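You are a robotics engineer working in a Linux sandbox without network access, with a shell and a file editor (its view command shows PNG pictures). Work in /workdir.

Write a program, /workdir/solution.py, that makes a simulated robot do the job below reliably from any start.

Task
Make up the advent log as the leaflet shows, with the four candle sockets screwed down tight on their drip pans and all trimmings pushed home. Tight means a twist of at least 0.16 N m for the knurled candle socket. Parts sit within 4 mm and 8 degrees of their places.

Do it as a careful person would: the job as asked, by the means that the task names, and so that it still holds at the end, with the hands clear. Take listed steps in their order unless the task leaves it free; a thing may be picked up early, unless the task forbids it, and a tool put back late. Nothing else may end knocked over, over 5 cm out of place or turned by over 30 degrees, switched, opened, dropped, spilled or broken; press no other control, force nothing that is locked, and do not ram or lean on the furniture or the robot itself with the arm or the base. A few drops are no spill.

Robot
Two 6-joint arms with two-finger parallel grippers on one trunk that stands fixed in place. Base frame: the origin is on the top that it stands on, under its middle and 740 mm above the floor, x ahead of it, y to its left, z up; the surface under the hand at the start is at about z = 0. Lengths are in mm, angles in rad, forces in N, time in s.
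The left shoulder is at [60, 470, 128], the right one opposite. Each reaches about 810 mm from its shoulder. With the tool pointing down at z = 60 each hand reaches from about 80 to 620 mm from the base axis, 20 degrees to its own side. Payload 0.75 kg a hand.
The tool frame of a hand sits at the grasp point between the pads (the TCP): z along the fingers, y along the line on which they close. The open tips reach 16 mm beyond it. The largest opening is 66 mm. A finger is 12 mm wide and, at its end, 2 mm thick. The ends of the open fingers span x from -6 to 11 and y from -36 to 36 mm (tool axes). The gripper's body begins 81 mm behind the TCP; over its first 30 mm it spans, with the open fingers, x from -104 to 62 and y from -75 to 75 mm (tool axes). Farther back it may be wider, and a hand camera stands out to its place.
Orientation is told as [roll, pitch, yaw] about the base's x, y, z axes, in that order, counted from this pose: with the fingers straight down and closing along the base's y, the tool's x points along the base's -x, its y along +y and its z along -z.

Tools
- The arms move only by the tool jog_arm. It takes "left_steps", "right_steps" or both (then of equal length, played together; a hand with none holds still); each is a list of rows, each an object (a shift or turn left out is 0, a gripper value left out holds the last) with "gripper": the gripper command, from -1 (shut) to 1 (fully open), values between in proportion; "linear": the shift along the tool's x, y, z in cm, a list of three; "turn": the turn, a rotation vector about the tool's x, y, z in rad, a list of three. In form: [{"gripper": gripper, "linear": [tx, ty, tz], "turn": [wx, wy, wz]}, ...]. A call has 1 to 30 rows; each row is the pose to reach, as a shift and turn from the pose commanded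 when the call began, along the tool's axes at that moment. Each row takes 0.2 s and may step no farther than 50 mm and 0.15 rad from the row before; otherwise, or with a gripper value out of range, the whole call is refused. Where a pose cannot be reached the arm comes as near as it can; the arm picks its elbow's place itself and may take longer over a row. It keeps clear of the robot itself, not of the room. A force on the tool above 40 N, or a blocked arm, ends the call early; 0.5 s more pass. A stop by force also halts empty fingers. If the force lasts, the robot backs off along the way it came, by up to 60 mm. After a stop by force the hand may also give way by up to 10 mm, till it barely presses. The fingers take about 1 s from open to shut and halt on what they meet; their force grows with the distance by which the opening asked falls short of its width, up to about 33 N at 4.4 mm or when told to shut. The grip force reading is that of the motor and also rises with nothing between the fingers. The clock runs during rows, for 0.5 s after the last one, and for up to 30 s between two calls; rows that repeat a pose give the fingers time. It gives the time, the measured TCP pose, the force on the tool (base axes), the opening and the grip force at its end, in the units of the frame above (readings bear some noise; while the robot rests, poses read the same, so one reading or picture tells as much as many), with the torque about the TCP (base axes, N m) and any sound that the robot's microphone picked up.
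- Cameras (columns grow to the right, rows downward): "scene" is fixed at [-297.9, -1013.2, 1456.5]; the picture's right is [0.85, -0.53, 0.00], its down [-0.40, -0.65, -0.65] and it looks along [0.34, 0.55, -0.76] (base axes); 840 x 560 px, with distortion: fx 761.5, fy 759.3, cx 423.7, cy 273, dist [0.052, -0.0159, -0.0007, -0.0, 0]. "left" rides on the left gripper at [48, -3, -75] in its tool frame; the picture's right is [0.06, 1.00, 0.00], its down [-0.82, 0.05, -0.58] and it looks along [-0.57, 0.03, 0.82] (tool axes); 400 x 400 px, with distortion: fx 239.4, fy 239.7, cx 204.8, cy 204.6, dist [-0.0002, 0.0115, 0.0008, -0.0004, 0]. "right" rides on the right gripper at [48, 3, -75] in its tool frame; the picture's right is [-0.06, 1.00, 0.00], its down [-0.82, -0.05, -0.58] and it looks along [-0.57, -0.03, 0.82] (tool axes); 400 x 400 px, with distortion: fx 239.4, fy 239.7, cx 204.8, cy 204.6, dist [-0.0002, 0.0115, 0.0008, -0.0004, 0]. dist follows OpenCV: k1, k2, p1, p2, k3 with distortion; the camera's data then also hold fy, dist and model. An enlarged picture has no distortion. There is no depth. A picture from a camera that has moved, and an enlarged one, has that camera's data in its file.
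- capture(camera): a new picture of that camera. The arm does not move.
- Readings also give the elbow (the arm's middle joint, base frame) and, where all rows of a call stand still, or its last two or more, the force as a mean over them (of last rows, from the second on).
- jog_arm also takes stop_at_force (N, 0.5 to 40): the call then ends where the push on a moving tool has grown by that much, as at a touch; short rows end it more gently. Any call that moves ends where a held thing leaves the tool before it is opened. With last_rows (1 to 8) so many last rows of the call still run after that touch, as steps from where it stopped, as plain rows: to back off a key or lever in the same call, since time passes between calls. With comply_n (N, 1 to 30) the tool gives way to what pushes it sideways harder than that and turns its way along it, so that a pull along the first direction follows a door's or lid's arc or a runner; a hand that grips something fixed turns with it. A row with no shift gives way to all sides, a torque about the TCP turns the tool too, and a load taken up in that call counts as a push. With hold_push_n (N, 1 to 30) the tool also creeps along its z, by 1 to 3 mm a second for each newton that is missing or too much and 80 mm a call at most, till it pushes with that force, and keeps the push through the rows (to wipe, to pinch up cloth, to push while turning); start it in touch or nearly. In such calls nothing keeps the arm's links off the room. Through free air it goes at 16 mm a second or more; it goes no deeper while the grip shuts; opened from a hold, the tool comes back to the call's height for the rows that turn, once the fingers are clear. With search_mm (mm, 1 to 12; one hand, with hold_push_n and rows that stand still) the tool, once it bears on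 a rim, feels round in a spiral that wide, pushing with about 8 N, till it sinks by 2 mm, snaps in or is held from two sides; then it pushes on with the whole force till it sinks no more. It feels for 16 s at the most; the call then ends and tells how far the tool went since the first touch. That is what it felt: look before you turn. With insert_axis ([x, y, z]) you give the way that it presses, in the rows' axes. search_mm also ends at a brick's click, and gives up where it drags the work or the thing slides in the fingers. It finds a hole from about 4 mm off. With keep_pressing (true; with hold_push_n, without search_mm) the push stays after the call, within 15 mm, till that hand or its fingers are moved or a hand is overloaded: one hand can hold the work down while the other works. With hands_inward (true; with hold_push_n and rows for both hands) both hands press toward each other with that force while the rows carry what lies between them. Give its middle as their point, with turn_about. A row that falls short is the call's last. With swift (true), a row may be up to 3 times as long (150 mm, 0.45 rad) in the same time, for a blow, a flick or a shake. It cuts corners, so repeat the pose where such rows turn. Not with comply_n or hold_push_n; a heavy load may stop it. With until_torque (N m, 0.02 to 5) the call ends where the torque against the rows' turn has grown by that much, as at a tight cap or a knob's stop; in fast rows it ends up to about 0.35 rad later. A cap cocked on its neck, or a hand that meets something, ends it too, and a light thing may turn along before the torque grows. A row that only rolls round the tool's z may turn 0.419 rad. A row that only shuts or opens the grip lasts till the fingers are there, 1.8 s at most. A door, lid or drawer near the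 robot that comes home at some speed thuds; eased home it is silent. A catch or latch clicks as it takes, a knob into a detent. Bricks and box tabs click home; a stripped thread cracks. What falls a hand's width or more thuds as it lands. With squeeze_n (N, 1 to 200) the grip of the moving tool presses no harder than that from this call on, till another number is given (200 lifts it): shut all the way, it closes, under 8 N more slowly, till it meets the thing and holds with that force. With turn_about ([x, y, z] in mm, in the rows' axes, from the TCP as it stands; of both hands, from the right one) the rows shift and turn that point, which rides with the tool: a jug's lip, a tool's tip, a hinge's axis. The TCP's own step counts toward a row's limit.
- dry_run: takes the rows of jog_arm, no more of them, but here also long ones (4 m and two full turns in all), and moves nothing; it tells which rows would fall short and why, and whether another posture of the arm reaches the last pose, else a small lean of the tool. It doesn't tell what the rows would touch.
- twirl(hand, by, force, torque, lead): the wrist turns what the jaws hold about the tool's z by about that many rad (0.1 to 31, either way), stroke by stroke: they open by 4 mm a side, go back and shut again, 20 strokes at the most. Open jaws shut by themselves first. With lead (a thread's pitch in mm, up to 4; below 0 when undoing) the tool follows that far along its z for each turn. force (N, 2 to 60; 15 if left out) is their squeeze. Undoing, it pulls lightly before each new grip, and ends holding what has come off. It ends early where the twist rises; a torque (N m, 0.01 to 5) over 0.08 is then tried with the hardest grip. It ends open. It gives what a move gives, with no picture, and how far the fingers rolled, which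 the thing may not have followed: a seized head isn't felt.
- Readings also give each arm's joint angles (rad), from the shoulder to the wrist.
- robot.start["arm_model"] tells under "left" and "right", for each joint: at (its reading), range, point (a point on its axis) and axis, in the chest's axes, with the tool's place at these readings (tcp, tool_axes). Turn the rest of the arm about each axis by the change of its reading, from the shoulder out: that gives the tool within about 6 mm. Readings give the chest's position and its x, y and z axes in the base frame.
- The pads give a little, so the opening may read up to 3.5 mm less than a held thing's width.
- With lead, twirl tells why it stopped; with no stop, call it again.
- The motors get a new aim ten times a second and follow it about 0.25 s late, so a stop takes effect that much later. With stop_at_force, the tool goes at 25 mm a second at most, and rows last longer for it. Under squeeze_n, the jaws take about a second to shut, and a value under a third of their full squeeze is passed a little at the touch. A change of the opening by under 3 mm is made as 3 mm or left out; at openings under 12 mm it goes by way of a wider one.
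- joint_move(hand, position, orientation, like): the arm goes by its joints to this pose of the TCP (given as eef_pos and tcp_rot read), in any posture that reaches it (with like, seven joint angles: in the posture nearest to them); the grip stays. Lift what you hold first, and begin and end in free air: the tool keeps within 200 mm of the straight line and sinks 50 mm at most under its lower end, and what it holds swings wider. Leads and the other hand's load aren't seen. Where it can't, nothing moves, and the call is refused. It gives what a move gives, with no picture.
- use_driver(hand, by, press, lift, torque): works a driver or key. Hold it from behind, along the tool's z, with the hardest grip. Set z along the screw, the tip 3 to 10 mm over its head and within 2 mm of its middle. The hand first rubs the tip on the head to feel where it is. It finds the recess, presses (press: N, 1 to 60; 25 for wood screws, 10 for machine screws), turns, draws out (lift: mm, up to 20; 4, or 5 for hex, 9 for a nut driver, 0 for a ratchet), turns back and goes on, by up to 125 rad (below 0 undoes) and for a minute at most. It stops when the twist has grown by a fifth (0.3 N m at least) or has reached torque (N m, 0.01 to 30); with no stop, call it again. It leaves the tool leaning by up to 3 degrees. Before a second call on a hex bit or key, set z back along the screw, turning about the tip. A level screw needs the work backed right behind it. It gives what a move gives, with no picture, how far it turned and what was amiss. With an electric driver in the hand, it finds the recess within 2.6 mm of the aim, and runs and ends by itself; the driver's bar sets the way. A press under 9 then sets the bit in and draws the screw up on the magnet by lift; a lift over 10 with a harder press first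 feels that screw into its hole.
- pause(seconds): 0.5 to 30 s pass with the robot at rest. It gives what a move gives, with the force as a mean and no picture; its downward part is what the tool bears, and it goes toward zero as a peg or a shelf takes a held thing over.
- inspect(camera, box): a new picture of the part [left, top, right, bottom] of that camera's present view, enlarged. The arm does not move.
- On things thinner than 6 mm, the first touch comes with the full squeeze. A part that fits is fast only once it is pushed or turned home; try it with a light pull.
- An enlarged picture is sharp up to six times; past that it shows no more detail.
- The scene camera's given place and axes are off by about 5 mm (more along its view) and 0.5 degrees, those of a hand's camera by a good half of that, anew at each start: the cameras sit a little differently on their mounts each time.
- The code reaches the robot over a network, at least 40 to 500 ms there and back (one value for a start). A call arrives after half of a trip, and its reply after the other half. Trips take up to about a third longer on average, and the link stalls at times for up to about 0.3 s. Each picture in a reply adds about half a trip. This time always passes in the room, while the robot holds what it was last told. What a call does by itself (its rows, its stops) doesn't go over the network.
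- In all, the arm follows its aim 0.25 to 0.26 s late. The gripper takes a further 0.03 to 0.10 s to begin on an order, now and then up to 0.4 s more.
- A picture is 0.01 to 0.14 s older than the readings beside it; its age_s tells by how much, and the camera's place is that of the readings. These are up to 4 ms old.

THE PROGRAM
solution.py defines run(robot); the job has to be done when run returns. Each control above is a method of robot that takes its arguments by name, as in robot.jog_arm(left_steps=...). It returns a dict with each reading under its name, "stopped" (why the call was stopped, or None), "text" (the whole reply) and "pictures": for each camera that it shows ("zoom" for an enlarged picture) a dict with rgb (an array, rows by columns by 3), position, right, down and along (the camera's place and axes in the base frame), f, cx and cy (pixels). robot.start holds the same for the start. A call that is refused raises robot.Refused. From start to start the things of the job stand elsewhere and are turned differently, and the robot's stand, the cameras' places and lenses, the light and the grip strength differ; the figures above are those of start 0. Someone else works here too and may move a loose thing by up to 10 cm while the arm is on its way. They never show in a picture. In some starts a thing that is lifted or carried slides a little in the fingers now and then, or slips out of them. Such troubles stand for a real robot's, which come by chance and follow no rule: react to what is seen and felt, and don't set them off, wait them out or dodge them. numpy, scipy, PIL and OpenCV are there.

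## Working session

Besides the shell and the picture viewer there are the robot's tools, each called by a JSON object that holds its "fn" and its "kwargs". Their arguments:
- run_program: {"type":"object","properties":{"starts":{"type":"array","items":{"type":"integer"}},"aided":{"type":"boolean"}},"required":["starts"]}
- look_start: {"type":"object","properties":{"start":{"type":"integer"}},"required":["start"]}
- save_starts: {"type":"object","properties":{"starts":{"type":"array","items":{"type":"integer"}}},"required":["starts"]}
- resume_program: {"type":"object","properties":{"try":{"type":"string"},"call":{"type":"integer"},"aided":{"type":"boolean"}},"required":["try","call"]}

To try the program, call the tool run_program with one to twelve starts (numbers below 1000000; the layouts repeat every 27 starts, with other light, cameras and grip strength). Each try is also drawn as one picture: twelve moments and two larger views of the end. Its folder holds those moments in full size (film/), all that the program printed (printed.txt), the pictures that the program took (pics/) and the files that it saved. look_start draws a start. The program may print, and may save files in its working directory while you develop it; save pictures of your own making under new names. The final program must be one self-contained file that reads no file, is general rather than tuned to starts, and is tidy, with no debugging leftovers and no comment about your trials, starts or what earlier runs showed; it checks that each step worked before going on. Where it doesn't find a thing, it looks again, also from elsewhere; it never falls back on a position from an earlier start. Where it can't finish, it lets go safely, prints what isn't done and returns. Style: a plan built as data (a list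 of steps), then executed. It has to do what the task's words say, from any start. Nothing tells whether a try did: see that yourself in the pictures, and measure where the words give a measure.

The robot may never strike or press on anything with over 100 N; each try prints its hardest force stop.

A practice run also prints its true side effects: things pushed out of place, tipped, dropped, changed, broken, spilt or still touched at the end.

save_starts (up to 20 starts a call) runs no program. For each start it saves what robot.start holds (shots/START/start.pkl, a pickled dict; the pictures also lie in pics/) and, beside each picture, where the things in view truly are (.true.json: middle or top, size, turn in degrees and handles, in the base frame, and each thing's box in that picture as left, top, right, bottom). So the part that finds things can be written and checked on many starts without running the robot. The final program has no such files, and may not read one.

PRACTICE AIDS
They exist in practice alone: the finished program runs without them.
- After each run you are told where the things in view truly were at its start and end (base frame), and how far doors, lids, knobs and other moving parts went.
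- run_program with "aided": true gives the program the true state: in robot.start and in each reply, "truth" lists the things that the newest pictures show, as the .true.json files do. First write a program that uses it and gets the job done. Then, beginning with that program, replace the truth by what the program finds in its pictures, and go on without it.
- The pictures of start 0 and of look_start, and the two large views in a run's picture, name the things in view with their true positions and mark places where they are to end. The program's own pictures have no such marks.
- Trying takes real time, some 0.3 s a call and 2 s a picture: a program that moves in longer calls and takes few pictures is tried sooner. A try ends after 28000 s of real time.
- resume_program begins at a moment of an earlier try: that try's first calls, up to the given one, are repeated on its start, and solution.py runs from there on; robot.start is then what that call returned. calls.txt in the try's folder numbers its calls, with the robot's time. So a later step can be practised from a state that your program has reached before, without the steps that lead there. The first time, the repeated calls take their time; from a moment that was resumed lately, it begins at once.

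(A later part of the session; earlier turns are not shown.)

```bash
cd /workdir && cat src/h_grasp.py src/f_motion.py src/e1_parts.py
```

```text
# ----------------------------------------------------------------- grasping

FINGER_MIDDLE = 3.0
SPINS = frame(turn(np.outer(np.arange(32) * np.pi / 16, Z)))
BACK_OFF = 60.0


@dataclass
class Grasps:
    """Ways to hold one kind of part: tool poses in its axes, with their widths, pitches and costs."""
    tools: np.ndarray
    widths: np.ndarray
    pitches: np.ndarray
    costs: np.ndarray
    best: np.ndarray


@functools.cache
def grasps_of(kind):
    rows = []
    for rank, (height, width) in enumerate(kind.grips):
        across = turn(Z * np.pi / 2 * (kind is STAR and rank > 0))
        for pitch, (depth, cost) in itertools.product(rad(np.arange(-112.5, 113, 7.5)), ((3, 0), (7.5, 0.1), (11, 0.25))):
            middle = 0.0 if kind is SOCKET and abs(pitch) < 0.01 else FINGER_MIDDLE
            tool = frame(across @ turn(Y * pitch) @ DOWN, Z * height) @ frame(position=(-middle, 0, -depth))
            shut, wide = hand_balls(width + 3), hand_balls(width + 6)
            way = tool @ frame(position=np.outer((-10, -20, -35), Z))
            if min(clearance(apply(tool, shut[:, :3])[None], shut[:, 3], kind.solids)[0],
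                   clearance(apply(way, wide[:, :3]), wide[:, 3], kind.solids).min()) > 0:
                rows.append((tool, width, pitch, cost + 0.35 * abs(pitch) + (0.0, 0.6, 1.0, 1.2)[rank], rank == 0))
    return Grasps(*map(np.array, zip(*rows)))


def resting_poses(part):
    """A part's pose, and those that look the same."""
    if part.kind is STAR:
        return part.pose @ SPINS[::16]
    level = unit(np.cross(Z, part.axis)) if part.tilt > 0.02 else unit(np.cross(part.axis, X))
    return frame(np.stack([np.cross(level, part.axis), level, part.axis], 1), part.foot) @ SPINS


def site_poses(kind, site):
    if site.tilt:
        poses = frame(turn(Y * site.tilt)) @ frame(turn(Z * np.pi / 2 * (kind is STAR))) @ SPINS[::16]
        poses = shifted(poses, -apply(poses[0], kind.middle) * (1, 1, 0) + Z * (1 - apply(poses[0], kind.corners)[:, 2].min()))
        return shifted((SPINS[::2, None] @ poses).reshape(-1, 4, 4), site.point)
    return frame(turn(Z * site.yaw), site.point) @ SPINS[::16 if site.final and kind is STAR else 1]


def awkwardness(q):
    """The cost of a posture: stretched, near a singular wrist or near the limits."""
    return (1.5 * ramp(q[:, 2], 1.0, 0.4) ** 2 + 0.6 * ramp(np.abs(q[:, 4]), 0.7, 0.25) + 0.15 * np.abs(q[:, 3])
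            + 0.02 * np.abs(q[:, 5]))


@dataclass
class Stance:
    """An arm at a part: the cost, the joint angles, the part's pose (from the site, if any) and how wide the fingers open."""
    cost: float
    q: np.ndarray
    pose: np.ndarray
    opening: float


def stances(arm, kind, poses, allowed, solids, origin=0.0):
    """For each allowed grasp that the arm can take on one of the poses, the best stance."""
    grasps = grasps_of(kind)
    k, j = (index.ravel() for index in np.meshgrid(np.arange(len(poses)), np.flatnonzero(allowed)))
    tools = poses[k] @ grasps.tools[j]
    steep = np.flatnonzero((tools[:, 2, 2] < 0.02) & (np.abs(tools[:, 2, 1]) < 0.65))
    index, q = solve_all(arm, tools[steep], 0.12)
    index = steep[index]
    back = frame(position=-Z * BACK_OFF)
    for way in (tools @ back, shifted(tools, Z * 70)):
        far = arm.chain.solve(way[index], q)
        good = arm.chain.within_limits(far, 0.08) & (far[:, 2] > 0.35) & (np.abs(far - q).max(1) < 0.9)
        index, q = index[good], q[good]
    tools, k, j = tools[index], k[index], j[index]
    solids = [solid for solid in solids if solid.distance(poses[0, :3, 3]) < 260]
    cost = awkwardness(q) + 0.25 * (1 + tools[:, 2, 2]) + 0.8 * np.abs(tools[:, 2, 1])

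    def room(chosen, gaps, moved):
        points = apply(moved, hand_balls(0)[:, :3])
        points += moved[:, None, :3, 1] * FINGER_SIDES[:, None] * gaps[:, None, None] / 2
        return clearance(points, hand_balls(0)[:, 3], solids, 10.0) if chosen.any() else np.zeros(0)

    best = {}
    for margin, penalty in ((7.0, 0.0), (4.5, 0.25), (2.5, 0.7)):
        gaps = np.minimum(grasps.widths[j] + 2 * margin, OPEN)
        known = np.array([best[i].cost if i in best else np.inf for i in range(len(grasps.costs))])
        alive, least = cost + penalty < known[j], np.full(len(j), 10.0)
        for moved, spare in ((tools, -7), (shifted(tools, Z * 7), 0), (shifted(tools, Z * 35), 0),
                             (tools @ frame(position=-Z * 25), 0), (tools @ back, 4)):
            gap = room(alive, gaps[alive], moved[alive])
            least[alive] = np.minimum(least[alive], np.where(gap > 0.3, 10, gap - 1) if spare < 0 else gap - spare)
            alive &= least > -1.5
        total = cost + penalty + 0.7 * (1 - least / 10) ** 2 + 0.8 * ramp(least, 3, -1.5) * 2
        for i in np.flatnonzero(alive):
            if j[i] not in best or total[i] < best[j[i]].cost:
                best[j[i]] = Stance(total[i], q[i], shifted(poses[k[i]], -origin), gaps[i])
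    return best


@dataclass
class Hop:
    """One pick and place."""
    cost: float
    arm: Arm
    grasp: int
    pick: Stance
    place: Stance
    site: Site


STEEPEST = {PAN: 0.3, SOCKET: 0.01, CANDLE: 0.8}


def plan_hop(arms, world, part, goal, shunned=()):
    """The next hop on a part's best way to its goal, or None."""
    kind, solids, grasps = part.kind, world.solids(part), grasps_of(part.kind)
    everything = np.ones(len(grasps.costs), bool)
    final = grasps.best & (np.abs(grasps.pitches) < STEEPEST.get(kind, 0.55))
    starts = {arm: stances(arm, kind, resting_poses(part), everything, solids) for arm in arms}
    ends = {arm: stances(arm, kind, site_poses(kind, goal), final, solids, goal.point) for arm in arms}

    def among(table):
        return np.isin(np.arange(len(everything)), list(table))

    def join(picks, places, site):
        hops = [Hop(grasps.costs[j] + picks[arm][j].cost + places[arm][j].cost + site.cost
                    + sum(1.0 for other, used in shunned if other is arm and abs(used - j) < 4),
                    arm, j, picks[arm][j], places[arm][j], site)
                for arm in arms for j in picks[arm] if j in places[arm]]
        return min(hops, key=lambda hop: hop.cost, default=None)

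    def lower(site):
        return 1.0 + site.cost + norm((site.point - goal.point)[:2]) / 500 + 2.0 * (site.tilt > 0)

    best = join(starts, ends, goal)
    if best and goal.holds(part, goal.entry - 3):
        return best
    least = best.cost if best else np.inf
    floor = min((grasps.costs[j] + stance.cost for arm in arms for j, stance in starts[arm].items()), default=np.inf)
    for site in sorted(world.stands(part, goal), key=lower):
        if lower(site) + floor + 0.6 >= least:
            break
        poses = site_poses(kind, site)
        first = join(starts, {arm: stances(arm, kind, poses, among(starts[arm]), solids, site.point)
                              for arm in arms}, site)
        if first is None:
            continue
        second = None if site.tilt else join(
            {arm: stances(arm, kind, poses, among(ends[arm]), solids) for arm in arms}, ends, goal)
        total = lower(site) - site.cost + first.cost + (second.cost if second else 2.5)
        if total < least:
            best, least = first, total
    return best


# ------------------------------------------------------------------- moving

TABLE = block((-400, -900, -100), (1100, 900, 0))
FIXTURES = [TABLE, Solid(rings([(0, 56), (700, 56)], 8)), block((745, -900, 0), (1100, 900, 900))] + [
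    Solid(rings(profile, 8) + (60, 470 * side, 0)) for side in SIDES.values()
    for profile in ([(0, 112), (22, 112)], [(0, 75), (150, 75)])]


def arm_solids(arm):
    """The forearm, hand and fingers of an arm as it stands."""
    tool, places, axes = arm.chain.forward(arm.true_angles())
    forearm = FOREARM.at(frame(turn_onto(Z, axes[3]), places[2]))
    return [forearm] + [solid.at(tool) for solid in BODY] + finger_solids(tool, arm.gap)


def room_for(arm, q, solids, gap=None, load=None, limit=30.0):
    """The clearance of the arm, its hand and the balls of a load, at each set of joint angles."""
    tool, places, _ = arm.chain.forward(np.atleast_2d(q))
    balls = hand_balls(arm.gap if gap is None else gap)
    if load is not None:
        balls = np.concatenate([balls, load])
    t = np.linspace(0, 1, 8)[:, None]
    points = np.concatenate([apply(tool, balls[:, :3]), places[:, 2:3] * (1 - t) + places[:, 4:5] * t], 1)
    return clearance(points, np.r_[balls[:, 3], np.full(8, 34.0)], solids, limit)


def solve_all(arm, tools, spare=0.1):
    """Joint angles for each tool pose, in both wrist postures: (index of the pose, angles)."""
    both = [arm.chain.solve(tools, np.full(6, roll)) for roll in (0, np.pi)]
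    q, index = np.concatenate(both), np.tile(np.arange(len(tools)), 2)
    good = arm.chain.within_limits(q, spare) & (q[:, 2] > 0.4) & (np.abs(q[:, 4]) > 0.25) & (np.abs(q[:, 3]) < 2.0)
    return index[good], q[good]


def effort(a, b):
    return np.abs(a - b) @ (1.0, 1.0, 0.7, 0.6, 0.4, 0.25)


def clear_swing(arm, a, b, solids, load, least):
    """Whether the joints can go straight from a to b."""
    q = np.linspace(a, b, 3 + int(25 * effort(a, b)))
    return all(room_for(arm, some, solids, load=load, limit=21.0).min() >= least
               for some in (q[1::3], np.delete(q, np.s_[1::3], 0)))


def stages(arm, a, b):
    """A swing, split into stages on which the tool neither strays nor sags much."""
    points = arm.chain.tool(np.linspace(a, b, 15))[:, :3, 3]
    stray = norm(points - np.linspace(points[0], points[-1], 15)).max()
    if stray < 150 and points[:, 2].min() > points[[0, -1], 2].min() - 35:
        return [b]
    return stages(arm, a, (a + b) / 2) + stages(arm, (a + b) / 2, b)


def refuges(arm, q):
    """Postures near q through which an arm may get out of a tight spot."""
    tool = arm.chain.tool(q)
    inward = unit((arm.chain.shoulder - tool[:3, 3]) * (1, 1, 0))
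    across = np.cross(Z, inward)
    ways = unit([Z, Z + inward, inward, inward + across, inward - across, across + 0.3 * Z, 0.3 * Z - across,
                 -tool[:3, 2], -(tool @ arm.mount)[:3, 2]])
    moved = arm.chain.solve(shifted(tool, np.r_[50 * ways, 130 * ways]), q)
    return np.r_[moved, [q - rad([0, 25, 0, 0, 0, 0]), [q[0], -0.5, 1.7, *q[3:]], [q[0], -0.5, 1.7, 0, 1.6, q[5]]]]


def route(arm, goal, solids, load=None):
    """Joint-space way points to the goal that keep clear of everything."""
    start = arm.true_angles()
    nodes = np.r_[refuges(arm, start), refuges(arm, goal)]
    nodes = np.r_[[start, goal], nodes[arm.chain.within_limits(nodes, 0.06)]]
    room = room_for(arm, nodes, solids, load=load)
    for wish in (20.0, 10.0):
        least = min(wish, room[:2].min() - 2.0)
        costs = (0.3 + effort(nodes[:, None], nodes)) * np.outer(room >= least, room >= least)
        checked = set()
        while True:
            lengths, before = dijkstra(costs, indices=1, return_predecessors=True)
            if np.isinf(lengths[0]):
                break
            way = [0]
            while way[-1] != 1:
                way.append(before[way[-1]])
            for a, b in set(zip(way, way[1:])) - checked:
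                if not clear_swing(arm, nodes[a], nodes[b], solids, load, least):
                    costs[a, b] = costs[b, a] = 0
                    break
                checked.add((a, b))
            else:
                return [stage for a, b in zip(way, way[1:]) for stage in stages(arm, nodes[a], nodes[b])]
    raise Trouble(f"no clear way for the {arm.name} arm")


def viewpoints(arm, target, directions, distances, solids, marks=None):
    """Clear joint angles from which the hand's camera sees the target: (angles, unit vectors to the camera)."""
    eyes = (target + np.asarray(directions)[:, None] * np.asarray(distances, float)[:, None]).reshape(-1, 3)
    for mark in [target] if marks is None else marks:
        if len(eyes):
            eyes = eyes[~hidden(mark, eyes, [solid for solid in solids if solid.distance(mark) > 0])]
    rolls = turn(np.outer(np.arange(8) * np.pi / 4, Z))
    along = unit(target - eyes)
    cameras = camera_pose(eyes, target, np.cross(along, np.cross(along, [0.02, 0.01, 1.0])))
    cameras = (cameras[:, None] @ frame(rolls @ turn(X * -0.22))).reshape(-1, 4, 4)
    index, q = solve_all(arm, cameras @ inverse(arm.mount))
    return q, cameras[index, :3, 3]


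def first_clear(arm, q, cost, solids, least, **options):
    """The index of the cheapest joint angles that leave enough room, or None."""
    order = np.argsort(cost)
    for begin in range(0, len(order), 60):
        batch = order[begin:begin + 60]
        good = room_for(arm, q[batch], solids, limit=least + 1.0, **options) >= least
        if good.any():
            return batch[good.argmax()]
    return None


def dome(elevations, count=16):
    """Unit vectors all round, at these elevations (degrees)."""
    azimuth, elevation = np.meshgrid(np.arange(count) * 2 * np.pi / count, rad(elevations))
    return np.stack([np.cos(azimuth) * np.cos(elevation), np.sin(azimuth) * np.cos(elevation),
                     np.sin(elevation)], -1).reshape(-1, 3)


def load_of(arm):
    """The corners of what an arm holds, as balls in its tool's axes."""
    return None if arm.held is None else np.pad(apply(arm.grip, arm.held.kind.corners), ((0, 0), (0, 1)))


# -------------------------------------------------------------------- parts

BRASS, RED, GREEN, SCALES, WOOD, PLANK, PAPER, CREASE = range(8)
NEAR, FAR, ROUND = 1, -1, 0


class Kind:
    """A sort of thing, as convex pieces stacked along its z from the foot: (material, profile or corners).

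    `middle` is the height and `size` the radius of its coloured body, `rests` the tilts at which it
    may lie (degrees), `grips` the (height, width) at which it may be held, the best first. A dish is
    told by its `circles` instead of its outline: (height, radius, the half that shows, material).
    """

    def __init__(self, name, pieces, middle=0.0, size=0.0, rests=(), grips=(), seen=None, circles=()):
        self.name, self.middle, self.size, self.rests, self.grips = name, Z * middle, size, rests, grips
        self.materials = [material for material, _ in pieces]
        self.colour = self.materials[-1]
        fine, coarse = ([rings(shape, count) if len(shape[0]) == 2 else np.array(shape, float) for shape in shapes]
                        for shapes, count in (([seen] if seen else [s for _, s in pieces], 40),
                                              ([s for _, s in pieces], 12)))
        self.pieces, self.solids = fine, [Solid(corners) for corners in coarse]
        self.circles = circles
        self.corners = np.concatenate(coarse)
        self.height = self.corners[:, 2].max()
        self.balls = np.c_[self.corners, np.zeros(len(self.corners))]


def star_point(k, centre=68.0, long=24.0, short=10.3, half=5.0):
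    angles = 2 * np.pi * (k + np.array([-0.5, 0, 0.5, 0])) / 5
    return [(r * np.sin(a), y, centre + r * np.cos(a)) for a, r in zip(angles, (short, long, short, 0))
            for y in (-half, half)]


def slab(name, length, width, thickness):
    corners = list(itertools.product((-length / 2, length / 2), (-width / 2, width / 2), (thickness, 0)))
    return Kind(name, [(PLANK, corners)], thickness, seen=corners[::2])


STEM = [(WOOD, [(0, 1.7), (3, 3), (18, 3)]), (WOOD, [(18, 7.4), (27, 7.4)])]
STEM_GRIPS = [(22.0, 14.8), (10.0, 6.0)]
BALL = [(43 - 14.8 * np.cos(a), 14.8 * np.sin(a)) for a in np.linspace(0.2, 3.0, 11)]
PAN = Kind("drip pan", [(BRASS, [(0, 8), (4, 27), (11, 27)])], 6, 27, (0, 30), [(7.5, 54.0)],
           circles=[(11, 26.7, FAR, BRASS), (11, 26.4, NEAR, CREASE), (4.2, 27, NEAR, CREASE), (3.8, 25, FAR, CREASE),
                    (1.5, 3.35, ROUND, CREASE)])
SOCKET = Kind("socket", [(BRASS, [(0, 8.1), (10.5, 8.1)]), (BRASS, [(10.5, 8.3), (14.3, 13), (23, 13.7), (35, 13.1)])],
              21, 14, (90, 0, 180), [(23.0, 27.4), (4.0, 16.2)])
CANDLE = Kind("candle", [(RED, [(0, 10.5), (91.5, 10.5), (102, 1.5)])], 58, 11, (0, 90), [(56.0, 21.0)])
TREE = Kind("tree", STEM + [(GREEN, [(36, 15.5), (38.5, 16), (93.5, 1.7)])], 54, 13, (0, 104, 40),
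            [(40.0, 32.0)] + STEM_GRIPS)
STAR = Kind("star", STEM + [(WOOD, [(27, 3), (58, 3)])] + [(BRASS, star_point(k)) for k in range(5)], 68, 14,
            (0, 92, 40), [(70.0, 10.0), (38.0, 6.0)] + STEM_GRIPS)
CONE = Kind("pine cone", STEM + [(SCALES, [(27.5, 12), (33.5, 16.8), (43, 17.6), (57, 13.7), (67, 5.3)])], 46, 17,
            (0, 90, 40, 118), [(42.0, 35.0)] + STEM_GRIPS)
BAUBLE = Kind("bauble", STEM + [(RED, BALL)], 43, 14, (0, 73, 40), [(43.0, 29.6)] + STEM_GRIPS)
FLOWER = Kind("poinsettia", STEM + [(RED, [(35, 6), (41, 23.6), (48, 13)])], 42, 22, (0, 58, 150),
              [(41.0, 50.0)] + STEM_GRIPS)
LEFT_BOARD, RIGHT_BOARD = slab("left board", 275, 192, 18), slab("right board", 275, 168, 18)
LEAFLET = Kind("leaflet", [(PAPER, [(x, y, z) for x, z in ((0, 0), (122, 260), (200, 0)) for y in (-210, 210)])],
               seen=[(x, y, z) for x, z in ((0, 0), (122, 260)) for y in (-210, 210)])


@dataclass(eq=False)
class Part:
    kind: Kind
    pose: np.ndarray
    score: float = 0.0
    quality: float = 0.0
    bias: float = 0.0
    home: object = None

    @property
    def middle(self):
        return apply(self.pose, self.kind.middle)

    @property
    def foot(self):
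        return self.pose[:3, 3]

    @property
    def axis(self):
        return self.pose[:3, 2]

    @property
    def tilt(self):
        return angle_between(self.axis, Z)

    @property
    def solids(self):
        return [solid.at(self.pose) for solid in self.kind.solids]
```

```bash
cd /workdir && cat devtools.py; grep -h "screw\|roll stop" runs/020_start5/log.txt | cut -c1-200 | head -50; ls runs/020_start5
```

```text
import pickle, time, traceback
np.set_printoptions(precision=1,suppress=True,linewidth=170)
class Rec:
    def __init__(self,robot):
        self.r=robot;self.start=robot.start;self.Refused=robot.Refused;self.log=[];self.tag=None;self.n=0;self.truth=robot.start.get('truth');self.t=0;self.notes=[];REC.append(self)
    def __getattr__(self,name):
        def f(**k):
            self.n+=1
            try: r=getattr(self.r,name)(**k)
            except self.Refused as e: self.log.append((name,k,str(e),self.tag,self.n));say('REFUSED',name,e);raise
            self.log.append((name,k,r,self.tag,self.n));self.truth=r.get('truth',self.truth);self.t=r.get('time_s',self.t);return r
        return f
    def note(self,views,*parts):
        for v in views:
            im=np.ascontiguousarray(v.rgb[...,::-1]).copy()
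            for p in parts:
                for u in outline(p.kind,p.pose,v,[],2.5)[1]: cv2.circle(im,np.round(u*8).astype(int),6,(0,255,0),-1,cv2.LINE_AA,3)
            self.notes.append((self.n,self.tag,cv2.imencode('.jpg',im,[1,90])[1]))
    def save(self): pickle.dump((self.start,self.log),open('rec.pkl','wb'));pickle.dump(self.notes,open('notes.pkl','wb'))
def run(robot):
    robot=Rec(robot);t=time.time()
    try: dev(robot)
    except BaseException: print(traceback.format_exc()[-1200:])
    robot.save();open('log.txt','w').write('\n'.join(SAID));print('real %.0f s, cpu %.0f'%(time.time()-t,time.process_time()))
SAID=[];REC=[]
def say(*a): SAID.append(('%d %ds '%(REC[0].n,REC[0].t) if REC else '')+' '.join(str(x) for x in a))
def brief(p): return '%s %s t%.0f q%.2f'%(p.kind.name,p.middle,np.degrees(p.tilt),p.quality)
def extra(r): return str(r['stopped'])+' | '+' '.join(l for l in r['text'].split('\n') if not l.startswith(('left_','right_','chest','time_s','truth','left joints','right joints')))[:400]
202 321s   screw from q6 0.067 T 0.010 lag 0.01 [-0.   0.   0.1] gap 26.2 [[384.0, 60.0, 42.0]] 
203 325s   screw stroke True q6 2.244 T 0.054 lag 0.60 [0.8 0.5 0.5] gap 26.2 [[384.0, 60.0, 42.0]] 
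208 343s   screw stroke True q6 2.248 T 0.054 lag 0.39 [-0.2  0.1  1. ] gap 26.9 [[384.0, 60.0, 42.0]] 
213 358s   screw stroke True q6 2.251 T 0.022 lag 0.19 [0.1 0.2 1. ] gap 26.2 [[384.0, 60.0, 42.0]] 
218 376s   screw stroke True q6 2.250 T 0.051 lag 0.25 [0.4 0.4 1.5] gap 26.9 [[384.0, 60.0, 42.0]] 
223 390s   roll stop stopped in row 6 (left hand): the torque grew by the amount asked; the commanded pose is now the measured one | stopped in row 6 (left hand): the torque grew by the amount asked; 
223 390s   screw stroke False q6 1.283 T -0.258 lag 0.01 [-0.3 -0.1  2.2] gap 26.2 [[383.0, 60.0, 42.0]] 
224 391s   screw step q6 1.282 T 0.014 lag 1.22 [-0.5 -0.2  2.2] gap 26.2 [[383.0, 60.0, 42.0]] 
225 392s   screw step q6 1.283 T 0.244 lag 2.30 [-0.5 -0.2  2.2] gap 26.2 [[383.0, 60.0, 42.0]] 
226 393s   screw step q6 1.300 T 0.274 lag 2.50 [-0.7  0.   1.9] gap 26.2 [[383.0, 60.0, 42.0]] 
227 394s   screw step q6 1.323 T 0.334 lag 2.31 [-0.7  0.1  1.9] gap 26.2 [[383.0, 60.0, 41.0]] 
228 394s   screw step q6 1.335 T 0.284 lag 2.74 [-0.7  0.1  1.9] gap 26.2 [[383.0, 60.0, 41.0]] 
229 395s   screw step q6 1.356 T 0.322 lag 2.71 [-0.5  0.2  1.9] gap 26.2 [[383.0, 60.0, 41.0]] 
230 396s   screw step q6 1.376 T 0.360 lag 2.72 [-0.5  0.3  1.9] gap 26.2 [[383.0, 60.0, 41.0]] 
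231 397s   screw step q6 1.392 T 0.374 lag 2.91 [-0.4  0.3  1.9] gap 26.2 [[383.0, 60.0, 41.0]] 
232 398s   screw step q6 1.415 T 0.419 lag 2.78 [-0.4  0.3  1.9] gap 26.5 [[383.0, 60.0, 41.0]] 
233 398s   screw step q6 1.431 T 0.405 lag 3.01 [0.1 0.7 1.9] gap 26.5 [[383.0, 60.0, 41.0]] 
234 399s   screw step q6 1.452 T 0.407 lag 2.92 [0.1 0.7 2.4] gap 26.5 [[383.0, 60.0, 41.0]] 
235 400s   screw step q6 1.473 T 0.453 lag 2.85 [0.2 0.7 2.3] gap 26.5 [[383.0, 60.0, 41.0]] 
236 401s   screw step q6 1.493 T 0.416 lag 2.90 [0.2 0.8 2.3] gap 26.5 [[383.0, 60.0, 41.0]] 
237 402s   screw step q6 1.515 T 0.434 lag 2.78 [0.6 0.8 2.3] gap 26.5 [[383.0, 60.0, 41.0]] 
238 403s   screw step q6 1.536 T 0.336 lag 2.69 [0.6 1.2 2. ] gap 26.5 [[383.0, 60.0, 41.0]] 
239 403s   screw step q6 1.560 T 0.417 lag 2.49 [0.9 1.3 2.1] gap 26.7 [[383.0, 60.0, 41.0]] 
240 404s   screw step q6 1.581 T 0.326 lag 2.44 [0.8 1.2 2.1] gap 26.7 [[383.0, 60.0, 41.0]] 
241 405s   screw step q6 1.596 T 0.358 lag 2.69 [1.  1.4 2.1] gap 26.7 [[383.0, 60.0, 41.0]] 
242 406s   screw step q6 1.621 T 0.347 lag 2.40 [1.4 1.8 2. ] gap 26.9 [[383.0, 60.0, 41.0]] 
243 407s   screw step q6 1.643 T 0.284 lag 2.32 [2. 2. 2.] gap 26.9 [[383.0, 60.0, 41.0]] 
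244 408s   screw step q6 1.663 T 0.246 lag 2.31 [2.1 2.1 2. ] gap 26.9 [[383.0, 60.0, 41.0]] 
245 408s   screw step q6 1.691 T 0.107 lag 1.83 [2.3 2.1 2.1] gap 26.7 [[383.0, 60.0, 41.0]] 
246 409s   screw step q6 1.721 T 0.061 lag 1.25 [2.5 2.4 2.1] gap 26.5 [[383.0, 61.0, 41.0]] 
247 410s   screw step q6 1.739 T 0.044 lag 1.38 [2.6 2.4 2.1] gap 26.5 [[383.0, 61.0, 41.0]] 
248 411s   screw step q6 1.753 T 0.128 lag 1.71 [2.7 2.4 2.1] gap 26.2 [[383.0, 61.0, 41.0]] 
252 417s   roll stop stopped in row 2 (left hand): the torque grew by the amount asked; the commanded pose is now the measured one | stopped in row 2 (left hand): the torque grew by the amount asked; 
252 417s   screw stroke False q6 -2.740 T -0.265 lag 0.01 [-0.3  0.6  2.2] gap 26.2 [[383.0, 61.0, 41.0]] 
253 418s   screw step q6 -2.744 T 0.108 lag 1.36 [-0.3  0.6  2.2] gap 26.2 [[383.0, 61.0, 41.0]] 
254 419s   screw step q6 -2.738 T 0.296 lag 2.19 [-0.3  0.6  2.2] gap 26.2 [[383.0, 61.0, 41.0]] 
255 419s   screw step q6 -2.721 T 0.339 lag 2.34 [-0.2  0.5  2.2] gap 26.2 [[383.0, 61.0, 41.0]] 
256 420s   screw step q6 -2.709 T 0.361 lag 2.79 [-0.2  0.5  2.2] gap 26.2 [[383.0, 61.0, 41.0]] 
257 421s   screw step q6 -2.690 T 0.369 lag 2.84 [-0.2  0.5  2.2] gap 26.2 [[383.0, 61.0, 41.0]] 
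258 422s   screw step q6 -2.667 T 0.385 lag 2.68 [-0.3  0.6  2.2] gap 26.2 [[383.0, 61.0, 41.0]] 
259 423s   screw step q6 -2.652 T 0.432 lag 2.97 [-0.3  0.5  2.3] gap 26.5 [[383.0, 61.0, 41.0]] 
260 424s   screw step q6 -2.627 T 0.424 lag 2.69 [-0.3  0.1  2.3] gap 26.5 [[383.0, 61.0, 41.0]] 
261 424s   screw step q6 -2.608 T 0.401 lag 2.75 [-0.3  0.   2.3] gap 26.5 [[383.0, 61.0, 41.0]] 
262 425s   screw step q6 -2.587 T 0.411 lag 2.67 [-0.1 -0.1  2.1] gap 26.7 [[383.0, 61.0, 41.0]] 
263 426s   screw step q6 -2.562 T 0.337 lag 2.39 [-0.1 -0.5  2.1] gap 26.7 [[383.0, 61.0, 41.0]] 
264 427s   screw step q6 -2.542 T 0.369 lag 2.36 [-0.1 -0.6  2.4] gap 26.7 [[383.0, 61.0, 41.0]] 
265 428s   screw step q6 -2.520 T 0.381 lag 2.30 [-0.1 -1.   2.2] gap 26.7 [[383.0, 61.0, 41.0]] 
266 429s   screw step q6 -2.498 T 0.322 lag 2.18 [-0.1 -1.1  2.2] gap 26.9 [[383.0, 61.0, 41.0]] 
267 430s   screw step q6 -2.482 T 0.334 lag 2.40 [-0.3 -1.3  2.2] gap 26.9 [[383.0, 61.0, 41.0]] 
268 430s   screw step q6 -2.452 T 0.256 lag 1.79 [-0.5 -1.5  2.3] gap 26.7 [[383.0, 61.0, 41.0]] 
calls.txt
film
film.png
log.txt
notes.pkl
pics
printed.txt
rec.pkl
solution.py
```

```bash
cd /workdir && ls runs | tail -8; for r in runs/020_start*; do echo $r; grep -h "screw" $r/log.txt | cut -c1-150 | sed -n 6,20p; done; cat runs/020_start5/printed.txt | cut -c1-400 | head -30
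```

```text
018_start9
019_start13
019_start2
019_start5
019_start9
020_start13
020_start2
020_start5
runs/020_start13
225 440s   screw stroke False q6 -0.256 T -0.204 lag -0.02 [-1.4  2.9  2.7] gap 26.2 [[386.0, 59.0, 42.0]] 
226 441s   screw step q6 -0.259 T 0.078 lag 1.28 [-1.5  3.1  2.6] gap 26.2 [[386.0, 59.0, 42.0]] 
227 442s   screw step q6 -0.248 T 0.207 lag 1.79 [-1.5  3.1  2.6] gap 26.2 [[386.0, 59.0, 42.0]] 
228 442s   screw step q6 -0.223 T 0.209 lag 1.53 [-1.3  3.3  2.6] gap 26.2 [[386.0, 59.0, 42.0]] 
229 443s   screw step q6 -0.202 T 0.225 lag 1.46 [-1.4  3.2  2.6] gap 26.2 [[386.0, 59.0, 42.0]] 
230 444s   screw step q6 -0.181 T 0.265 lag 1.37 [-1.5  3.1  2.6] gap 26.2 [[386.0, 59.0, 42.0]] 
231 445s   screw step q6 -0.169 T 0.230 lag 1.88 [-1.5  3.1  2.6] gap 26.2 [[386.0, 59.0, 42.0]] 
232 446s   screw step q6 -0.152 T 0.272 lag 2.03 [-1.3  3.4  2.6] gap 26.2 [[386.0, 59.0, 42.0]] 
233 447s   screw step q6 -0.124 T 0.265 lag 1.54 [-1.4  3.3  2.6] gap 26.2 [[386.0, 59.0, 42.0]] 
234 448s   screw step q6 -0.110 T 0.314 lag 1.92 [-1.4  3.3  2.6] gap 26.2 [[386.0, 59.0, 41.0]] 
235 449s   screw step q6 -0.084 T 0.292 lag 1.59 [-1.4  3.3  2.6] gap 26.2 [[386.0, 59.0, 41.0]] 
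236 450s   screw step q6 -0.068 T 0.276 lag 1.80 [-1.4  3.3  2.6] gap 26.2 [[386.0, 59.0, 42.0]] 
237 451s   screw step q6 -0.051 T 0.312 lag 1.98 [-1.4  3.3  2.6] gap 26.2 [[386.0, 59.0, 41.0]] 
238 452s   screw step q6 -0.032 T 0.385 lag 2.00 [-1.3  3.5  2.5] gap 26.2 [[386.0, 59.0, 41.0]] 
239 453s   screw step q6 -0.007 T 0.354 lag 1.76 [-1.2  3.5  2.6] gap 26.2 [[386.0, 59.0, 41.0]] 
runs/020_start2
254 512s   screw stroke False q6 1.446 T -0.131 lag 0.01 [0.9 1.4 2.5] gap 26.3 [[385.0, 60.0, 42.0]] 
255 513s   screw step q6 1.445 T 0.090 lag 1.24 [0.5 1.  2.5] gap 26.3 [[385.0, 60.0, 42.0]] 
256 514s   screw step q6 1.455 T 0.216 lag 1.78 [0.5 1.  2.5] gap 26.3 [[385.0, 60.0, 42.0]] 
257 515s   screw step q6 1.473 T 0.217 lag 1.91 [0.8 1.6 2.2] gap 26.3 [[385.0, 60.0, 42.0]] 
258 516s   screw step q6 1.493 T 0.239 lag 1.93 [0.9 1.5 2.2] gap 26.3 [[385.0, 60.0, 42.0]] 
259 517s   screw step q6 1.510 T 0.234 lag 2.10 [1.1 1.7 2.2] gap 26.3 [[385.0, 60.0, 42.0]] 
260 518s   screw step q6 1.534 T 0.274 lag 1.83 [1.2 1.7 2.2] gap 26.6 [[385.0, 60.0, 42.0]] 
261 519s   screw step q6 1.550 T 0.302 lag 2.07 [1.2 1.8 2.2] gap 26.6 [[385.0, 60.0, 42.0]] 
262 520s   screw step q6 1.564 T 0.295 lag 2.44 [1.3 2.  2.2] gap 26.6 [[385.0, 60.0, 42.0]] 
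263 521s   screw step q6 1.592 T 0.294 lag 1.95 [1.5 2.1 2.2] gap 26.6 [[385.0, 60.0, 42.0]] 
264 522s   screw step q6 1.612 T 0.203 lag 1.96 [2.  2.2 2.2] gap 26.6 [[385.0, 60.0, 42.0]] 
265 523s   screw step q6 1.629 T 0.287 lag 2.12 [2.2 2.1 2.3] gap 26.6 [[385.0, 60.0, 42.0]] 
266 524s   screw step q6 1.655 T 0.276 lag 1.81 [2.5 2.3 2.3] gap 26.6 [[385.0, 60.0, 42.0]] 
267 525s   screw step q6 1.670 T 0.279 lag 2.07 [2.4 2.2 2.3] gap 26.6 [[385.0, 60.0, 42.0]] 
268 526s   screw step q6 1.707 T 0.023 lag 1.08 [3.1 2.4 2.3] gap 26.6 [[385.0, 60.0, 42.0]] 
runs/020_start5
223 390s   screw stroke False q6 1.283 T -0.258 lag 0.01 [-0.3 -0.1  2.2] gap 26.2 [[383.0, 60.0, 42.0]] 
224 391s   screw step q6 1.282 T 0.014 lag 1.22 [-0.5 -0.2  2.2] gap 26.2 [[383.0, 60.0, 42.0]] 
225 392s   screw step q6 1.283 T 0.244 lag 2.30 [-0.5 -0.2  2.2] gap 26.2 [[383.0, 60.0, 42.0]] 
226 393s   screw step q6 1.300 T 0.274 lag 2.50 [-0.7  0.   1.9] gap 26.2 [[383.0, 60.0, 42.0]] 
227 394s   screw step q6 1.323 T 0.334 lag 2.31 [-0.7  0.1  1.9] gap 26.2 [[383.0, 60.0, 41.0]] 
228 394s   screw step q6 1.335 T 0.284 lag 2.74 [-0.7  0.1  1.9] gap 26.2 [[383.0, 60.0, 41.0]] 
229 395s   screw step q6 1.356 T 0.322 lag 2.71 [-0.5  0.2  1.9] gap 26.2 [[383.0, 60.0, 41.0]] 
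230 396s   screw step q6 1.376 T 0.360 lag 2.72 [-0.5  0.3  1.9] gap 26.2 [[383.0, 60.0, 41.0]] 
231 397s   screw step q6 1.392 T 0.374 lag 2.91 [-0.4  0.3  1.9] gap 26.2 [[383.0, 60.0, 41.0]] 
232 398s   screw step q6 1.415 T 0.419 lag 2.78 [-0.4  0.3  1.9] gap 26.5 [[383.0, 60.0, 41.0]] 
233 398s   screw step q6 1.431 T 0.405 lag 3.01 [0.1 0.7 1.9] gap 26.5 [[383.0, 60.0, 41.0]] 
234 399s   screw step q6 1.452 T 0.407 lag 2.92 [0.1 0.7 2.4] gap 26.5 [[383.0, 60.0, 41.0]] 
235 400s   screw step q6 1.473 T 0.453 lag 2.85 [0.2 0.7 2.3] gap 26.5 [[383.0, 60.0, 41.0]] 
236 401s   screw step q6 1.493 T 0.416 lag 2.90 [0.2 0.8 2.3] gap 26.5 [[383.0, 60.0, 41.0]] 
237 402s   screw step q6 1.515 T 0.434 lag 2.78 [0.6 0.8 2.3] gap 26.5 [[383.0, 60.0, 41.0]] 
real 1862 s, cpu 69
```

```bash
cd /workdir && cat src/d_calib.py && sed -n 1,200p src/e3_survey.py
```

```text
# -------------------------------------------------------------- calibration

LOG_HOLES = np.array([[-50, -178, 0], [-50, -100, 0], [-50, 0, 0], [-50, 100, 0], [-50, 178, 0],
                      [50, -100, 0], [50, 0, 0], [50, 100, 0]], float)
LOG_HEIGHT = 36.2
LOG_LEAN = frame(turn(rad([-0.1, -0.3, 0])))


def disc(size):
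    size = int(size) | 1
    return cv2.getStructuringElement(cv2.MORPH_ELLIPSE, (size, size))


def dark_dots(view, distance):
    """Pixel centres of drilled holes: small dark spots with bare wood all round."""
    width = 6.5 * view.f / distance
    rgb = cv2.GaussianBlur(view.rgb.astype("f"), (0, 0), 0.6)
    darkness = 1 - rgb[..., 0] / np.maximum(cv2.morphologyEx(rgb[..., 0], cv2.MORPH_CLOSE, disc(2 * width + 5)), 1)
    labels, _ = ndimage.label(darkness > 0.33)
    dots = []
    for label, (rows, columns) in enumerate(ndimage.find_objects(labels), 1):
        top, bottom, left, right = rows.start - 4, rows.stop + 4, columns.start - 4, columns.stop + 4
        if min(top, left) < 0 or max(bottom, right) > len(rgb):
            continue
        window = np.s_[top:bottom, left:right]
        spot = (labels[window] == label).astype("u1")
        ring = rgb[window][cv2.dilate(spot, disc(9)) > cv2.dilate(spot, disc(5))]
        wood = (ring[:, 0] > 1.3 * ring[:, 2]) & (ring[:, 0] > 0.75 * np.median(ring[:, 0])) & (ring[:, 0] > 90)
        if spot.sum() < 3 or wood.mean() < 0.93 or darkness[window].max() < 0.42:
            continue
        weight = np.clip(darkness[window] - 0.08, 0, 0.45) * cv2.dilate(spot, disc(3))
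        dots.append(np.add(ndimage.center_of_mass(weight)[::-1], (left, top)))
    return np.array(dots).reshape(-1, 2)


def match_pattern(points, pattern, near, reach, tolerance, swivel=0.35):
    """The flat pose, not far from `near`, that lays the most of a pattern on the points."""
    best, best_score = None, 0
    expected = apply(near, pattern)[:, :2]
    for (i, j), (k, m) in itertools.product(itertools.combinations(range(len(pattern)), 2),
                                            itertools.permutations(range(len(points)), 2)):
        a, b = expected[j] - expected[i], points[m, :2] - points[k, :2]
        yaw = math.atan2(a[0] * b[1] - a[1] * b[0], a @ b)
        if abs(yaw) > swivel or abs(norm(a) - norm(b)) > tolerance:
            continue
        pose = frame(turn(Z * yaw) @ near[:3, :3], near[:3, 3])
        pose[:2, 3] += (points[k, :2] + points[m, :2]) / 2 - apply(pose, (pattern[i] + pattern[j]) / 2)[:2]
        shift = norm(pose[:3, 3] - near[:3, 3])
        misses = norm(apply(pose, pattern)[:, None, :2] - points[:, :2]).min(1)
        score = np.clip(1.5 - misses / tolerance, 0, 1).sum() - 0.3 * shift / reach
        if shift < reach and score > best_score:
            best, best_score = pose, score
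    return best, best_score


class Calibration:
    """Finds the joints' zero errors, the cameras' mounts and the log's pose from pictures of its holes."""

    def __init__(self, arms):
        self.arms = list(arms)
        self.log = flat(375, 30, 0, LOG_HEIGHT)
        self.sightings = []
        self.values = np.zeros(3 + 22 * len(self.arms))

    def add(self, view):
        """Note the log's holes in a picture; gives how many were found."""
        dots = dark_dots(view, norm(view.pose[:3, 3] - self.log[:3, 3]))
        known = sum(seen.arm is view.arm for seen, _, _ in self.sightings)
        points = view.on_level(dots, self.log[2, 3])
        reach, tolerance, least = (120, 12, 6) if known == 0 else (60, 9, 5) if known < 4 else (15, 4, 2)
        pose, _ = match_pattern(points, LOG_HOLES, self.log, reach, tolerance)
        if pose is None:
            return 0
        misses = norm(apply(pose, LOG_HOLES)[:, None] - points)
        found = misses.min(1) < 1.5 * tolerance
        if found.sum() < least:
            return 0
        self.sightings.append((view, LOG_HOLES[found], dots[misses.argmin(1)[found]]))
        self.solve()
        return found.sum()

    def use(self, values):
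        self.log = flat(378 + 40 * values[0], 30 + 60 * values[1], 0.1 * values[2], LOG_HEIGHT) @ LOG_LEAN
        for arm, own in zip(self.arms, values[3:].reshape(-1, 22)):
            arm.zero = rad([0.8, 0.4, 0.4, 3, 2, 3]) * own[:6]
            arm.mount = nudged(arm.told_mount, np.r_[2.5 * own[6:9], rad(0.3) * own[9:12]])
            arm.flex = rad(own[12:15] * [0.02, 0.04, 0.1] + [0.036, -0.03, 0]) @ np.eye(6)[[1, 2, 4]]
            arm.gain = rad(own[15:17] * 0.08 - [0.16, 0.05]) @ np.eye(6)[[1, 2]]
            arm.chain.shoulder = arm.told.shoulder + own[17:20] * [2, 2.5, 1]
            arm.chain.footing = turn(np.r_[rad(0.15) * own[20:22], 0])

    def misses(self, values):
        """How far each hole lies from where it is expected (mrad)."""
        self.use(values)
        misses = []
        for arm in self.arms:
            own = [sighting for sighting in self.sightings if sighting[0].arm is arm]
            if own:
                cameras = arm.chain.tool(arm.true_angles(np.array([view.q for view, _, _ in own]))) @ arm.mount
                for to_camera, (view, holes, dots) in zip(inverse(cameras) @ self.log, own):
                    local = apply(to_camera, holes)
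                    misses.append(1000 * (local[:, :2] / local[:, 2:] - (dots - view.centre) / view.f))
        return np.concatenate(misses)

    def solve(self):
        def residuals(values):
            misses = self.misses(values) / 1.3
            return np.r_[(misses / (1 + (norm(misses)[:, None] / 3) ** 2) ** 0.25).ravel(), values]

        self.values = least_squares(residuals, self.values, method="lm", xtol=1e-4, ftol=1e-4).x
        self.use(self.values)


# ------------------------------------------------------------------ finding

UPRIGHT = (6, 6, 6, 1e-3, 1e-3, 0.4)
LEVELS = np.array([10.0, 25, 40, 55, 70])


def unhidden(view):
    """Which pixels the fingers leave free."""
    free = np.ones(view.rgb.shape[:2], "u1")
    for finger in finger_solids(view.tool, view.gap):
        corners = np.clip(view.project(finger.corners), -2e4, 2e4)
        cv2.fillConvexPoly(free, cv2.convexHull(corners.astype("i")), 0)
    return cv2.erode(free, disc(7)).astype("f")


def colour_votes(views, grid):
    """For each point of a grid: how much it looks like brass, red, green and scales in the pictures."""
    total, weights = np.zeros(grid.shape[:-1] + (4,), "f"), np.full(grid.shape[:-1], 0.3, "f")
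    for view in views:
        layers, free = np.dstack(materials(view, view.pose[2, 3])[1][:4]), unhidden(view)
        for level, points in enumerate(grid):
            pixels = view.project(points).astype("f")
            weight = cv2.remap(free, pixels, None, cv2.INTER_NEAREST) * unit(view.pose[:3, 3] - points)[..., 2] ** 3
            total[level] += cv2.remap(layers, pixels, None, cv2.INTER_LINEAR) * weight[..., None]
            weights[level] += weight
    return total / weights[..., None]


def scenes_of(point, views, solids, most=5):
    """The pictures that show a point best, each with the solids that may hide things near it."""
    ranked = []
    for view in views:
        pixel, line = view.project(point), view.pose[:3, 3] - point
        if np.all((pixel > 15) & (pixel < len(view.rgb) - 15)):
            near = in_the_way(view, point, solids)
            if not hidden(point[None], view.pose[:3, 3], [solid for solid in near if solid.distance(point) > 0])[0]:
                ranked.append((norm(line) / view.f / (0.5 + unit(line)[2]), view, near))
    return [entry[1:] for entry in sorted(ranked, key=lambda entry: entry[0])[:most]]


def upright(part):
    rotation = turn_onto(part.axis, Z) @ part.pose[:3, :3]
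    return Part(part.kind, frame(rotation, part.middle - part.kind.middle), part.score, part.quality)


def refine(part, scenes, reaches=(4, 3, 2, 1.5), spacing=1.5):
    """Fit closely; what is nearly upright is taken to stand straight."""
    part = fit(part, scenes, reaches, spacing=spacing)
    if part.tilt < (0.4 if part.kind is CONE else 0.12):
        part = fit(upright(part), scenes, reaches[-2:], UPRIGHT, spacing)
    return part


def credit(part, solids):
    """The score of a fit, less for floating in the air or sinking into what bears it."""
    corners = apply(part.pose, part.kind.corners)
    gap = clearance(corners[None], 0.0, solids)[0]
    if part.tilt < 0.3:
        gap = max(gap, min(gap + 18, 0))
    return part.score - abs(part.score) * min(0.5, 0.06 * max(abs(gap) - 3, 0)) + 3.0 * (part.tilt < 0.3)


def recognise(kind, point, scenes, solids):
    """The best fit of a kind near a point, out of all the ways in which it may rest."""
    tries = []
    for tilt in kind.rests:
        count = 10 if tilt % 180 else 8 if kind is STAR else 1
        for yaw in np.arange(count) * (2 if tilt else 1) * np.pi / count:
            rotation = turn(Z * yaw) @ turn(X * rad(tilt))
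            tries.append(Part(kind, frame(rotation, point - rotation @ kind.middle)))
    for reaches, keep in (((10, 7), 8), ((6, 4), 3), ((4, 3), 1)):
        tries = [fit(part, scenes[:3 if keep > 3 else None], reaches, (8, 8, 8, 0.1, 0.1, 0.3), 3.0) for part in tries]
        tries = sorted(tries, key=lambda part: -credit(part, solids))[:keep]
    return refine(tries[0], scenes, (3, 2.5, 2), 2.0)


def find_parts(wanted, views, solids, known, centre, reach):
    """Up to so many parts of each kind, within `reach` of `centre` and apart from the known ones."""
    xs, ys = (np.arange(c - r, c + r, 4.0) for c, r in zip(centre, reach))
    grid = np.stack(np.meshgrid(xs, ys, LEVELS, indexing="ij"), -1).transpose(2, 0, 1, 3)
    votes = colour_votes(views, grid)
    for solid in solids + [solid for part in known for solid in part.solids]:
        near = np.all((grid > solid.low - 6) & (grid < solid.high + 6), -1)
        near[near] = solid.distance(grid[near]) < 3
        votes[near] = 0
    found = []
    for kind, count in wanted.items():
        soft = np.array([blur(level[..., kind.colour], kind.size / 8) for level in votes])
        best = soft.max(0)
        peaks = np.argwhere((best == ndimage.maximum_filter(best, 7)) & (best > 0.2))
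        for i, j in sorted(peaks, key=lambda peak: -best[tuple(peak)])[:12] if count else []:
            point = grid[soft[:, i, j].argmax(), i, j]
            scenes = scenes_of(point, views, solids)
            if len(scenes) > 1:
                part = recognise(kind, point, scenes, solids)
                if norm((part.middle - point)[:2]) < 30 and min(solid.distance(part.middle) for solid in solids) > -8:
                    found.append(part)
    chosen = []
    for part in sorted(found, key=lambda part: -part.quality):
        room = wanted[part.kind] > sum(other.kind is part.kind for other in chosen)
        if room and part.quality > 0.1 and not any(overlap(part, other) for other in chosen + known):
            chosen.append(part)
    return chosen


def overlap(part, other):
    return min(min(solid.distance(a.middle) for solid in b.solids) for a, b in ((part, other), (other, part))) < 4


def find_fixture(kind, x, y, views):
    """Where a board or the leaflet stands, not far from (x, y)."""
    part = Part(kind, flat(x, y, 0))
    scenes = [(view, finger_solids(view.tool, view.gap)) for view in views
              if apply(inverse(view.pose) @ part.pose, kind.corners)[:, 2].min() > 30]
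    tries = [fit(Part(kind, flat(x + dx, y + dy, 0)), scenes, (40, 30, 20, 12, 8, 5, 3, 3),
                 (50, 50, 0.01, 1e-4, 1e-4, 0.15), 8.0, 1.0) for dx, dy in ((0, 0), (-40, 40), (40, 40), (40, -40), (-40, -40))]
    return max(tries, key=lambda part: part.score)
```

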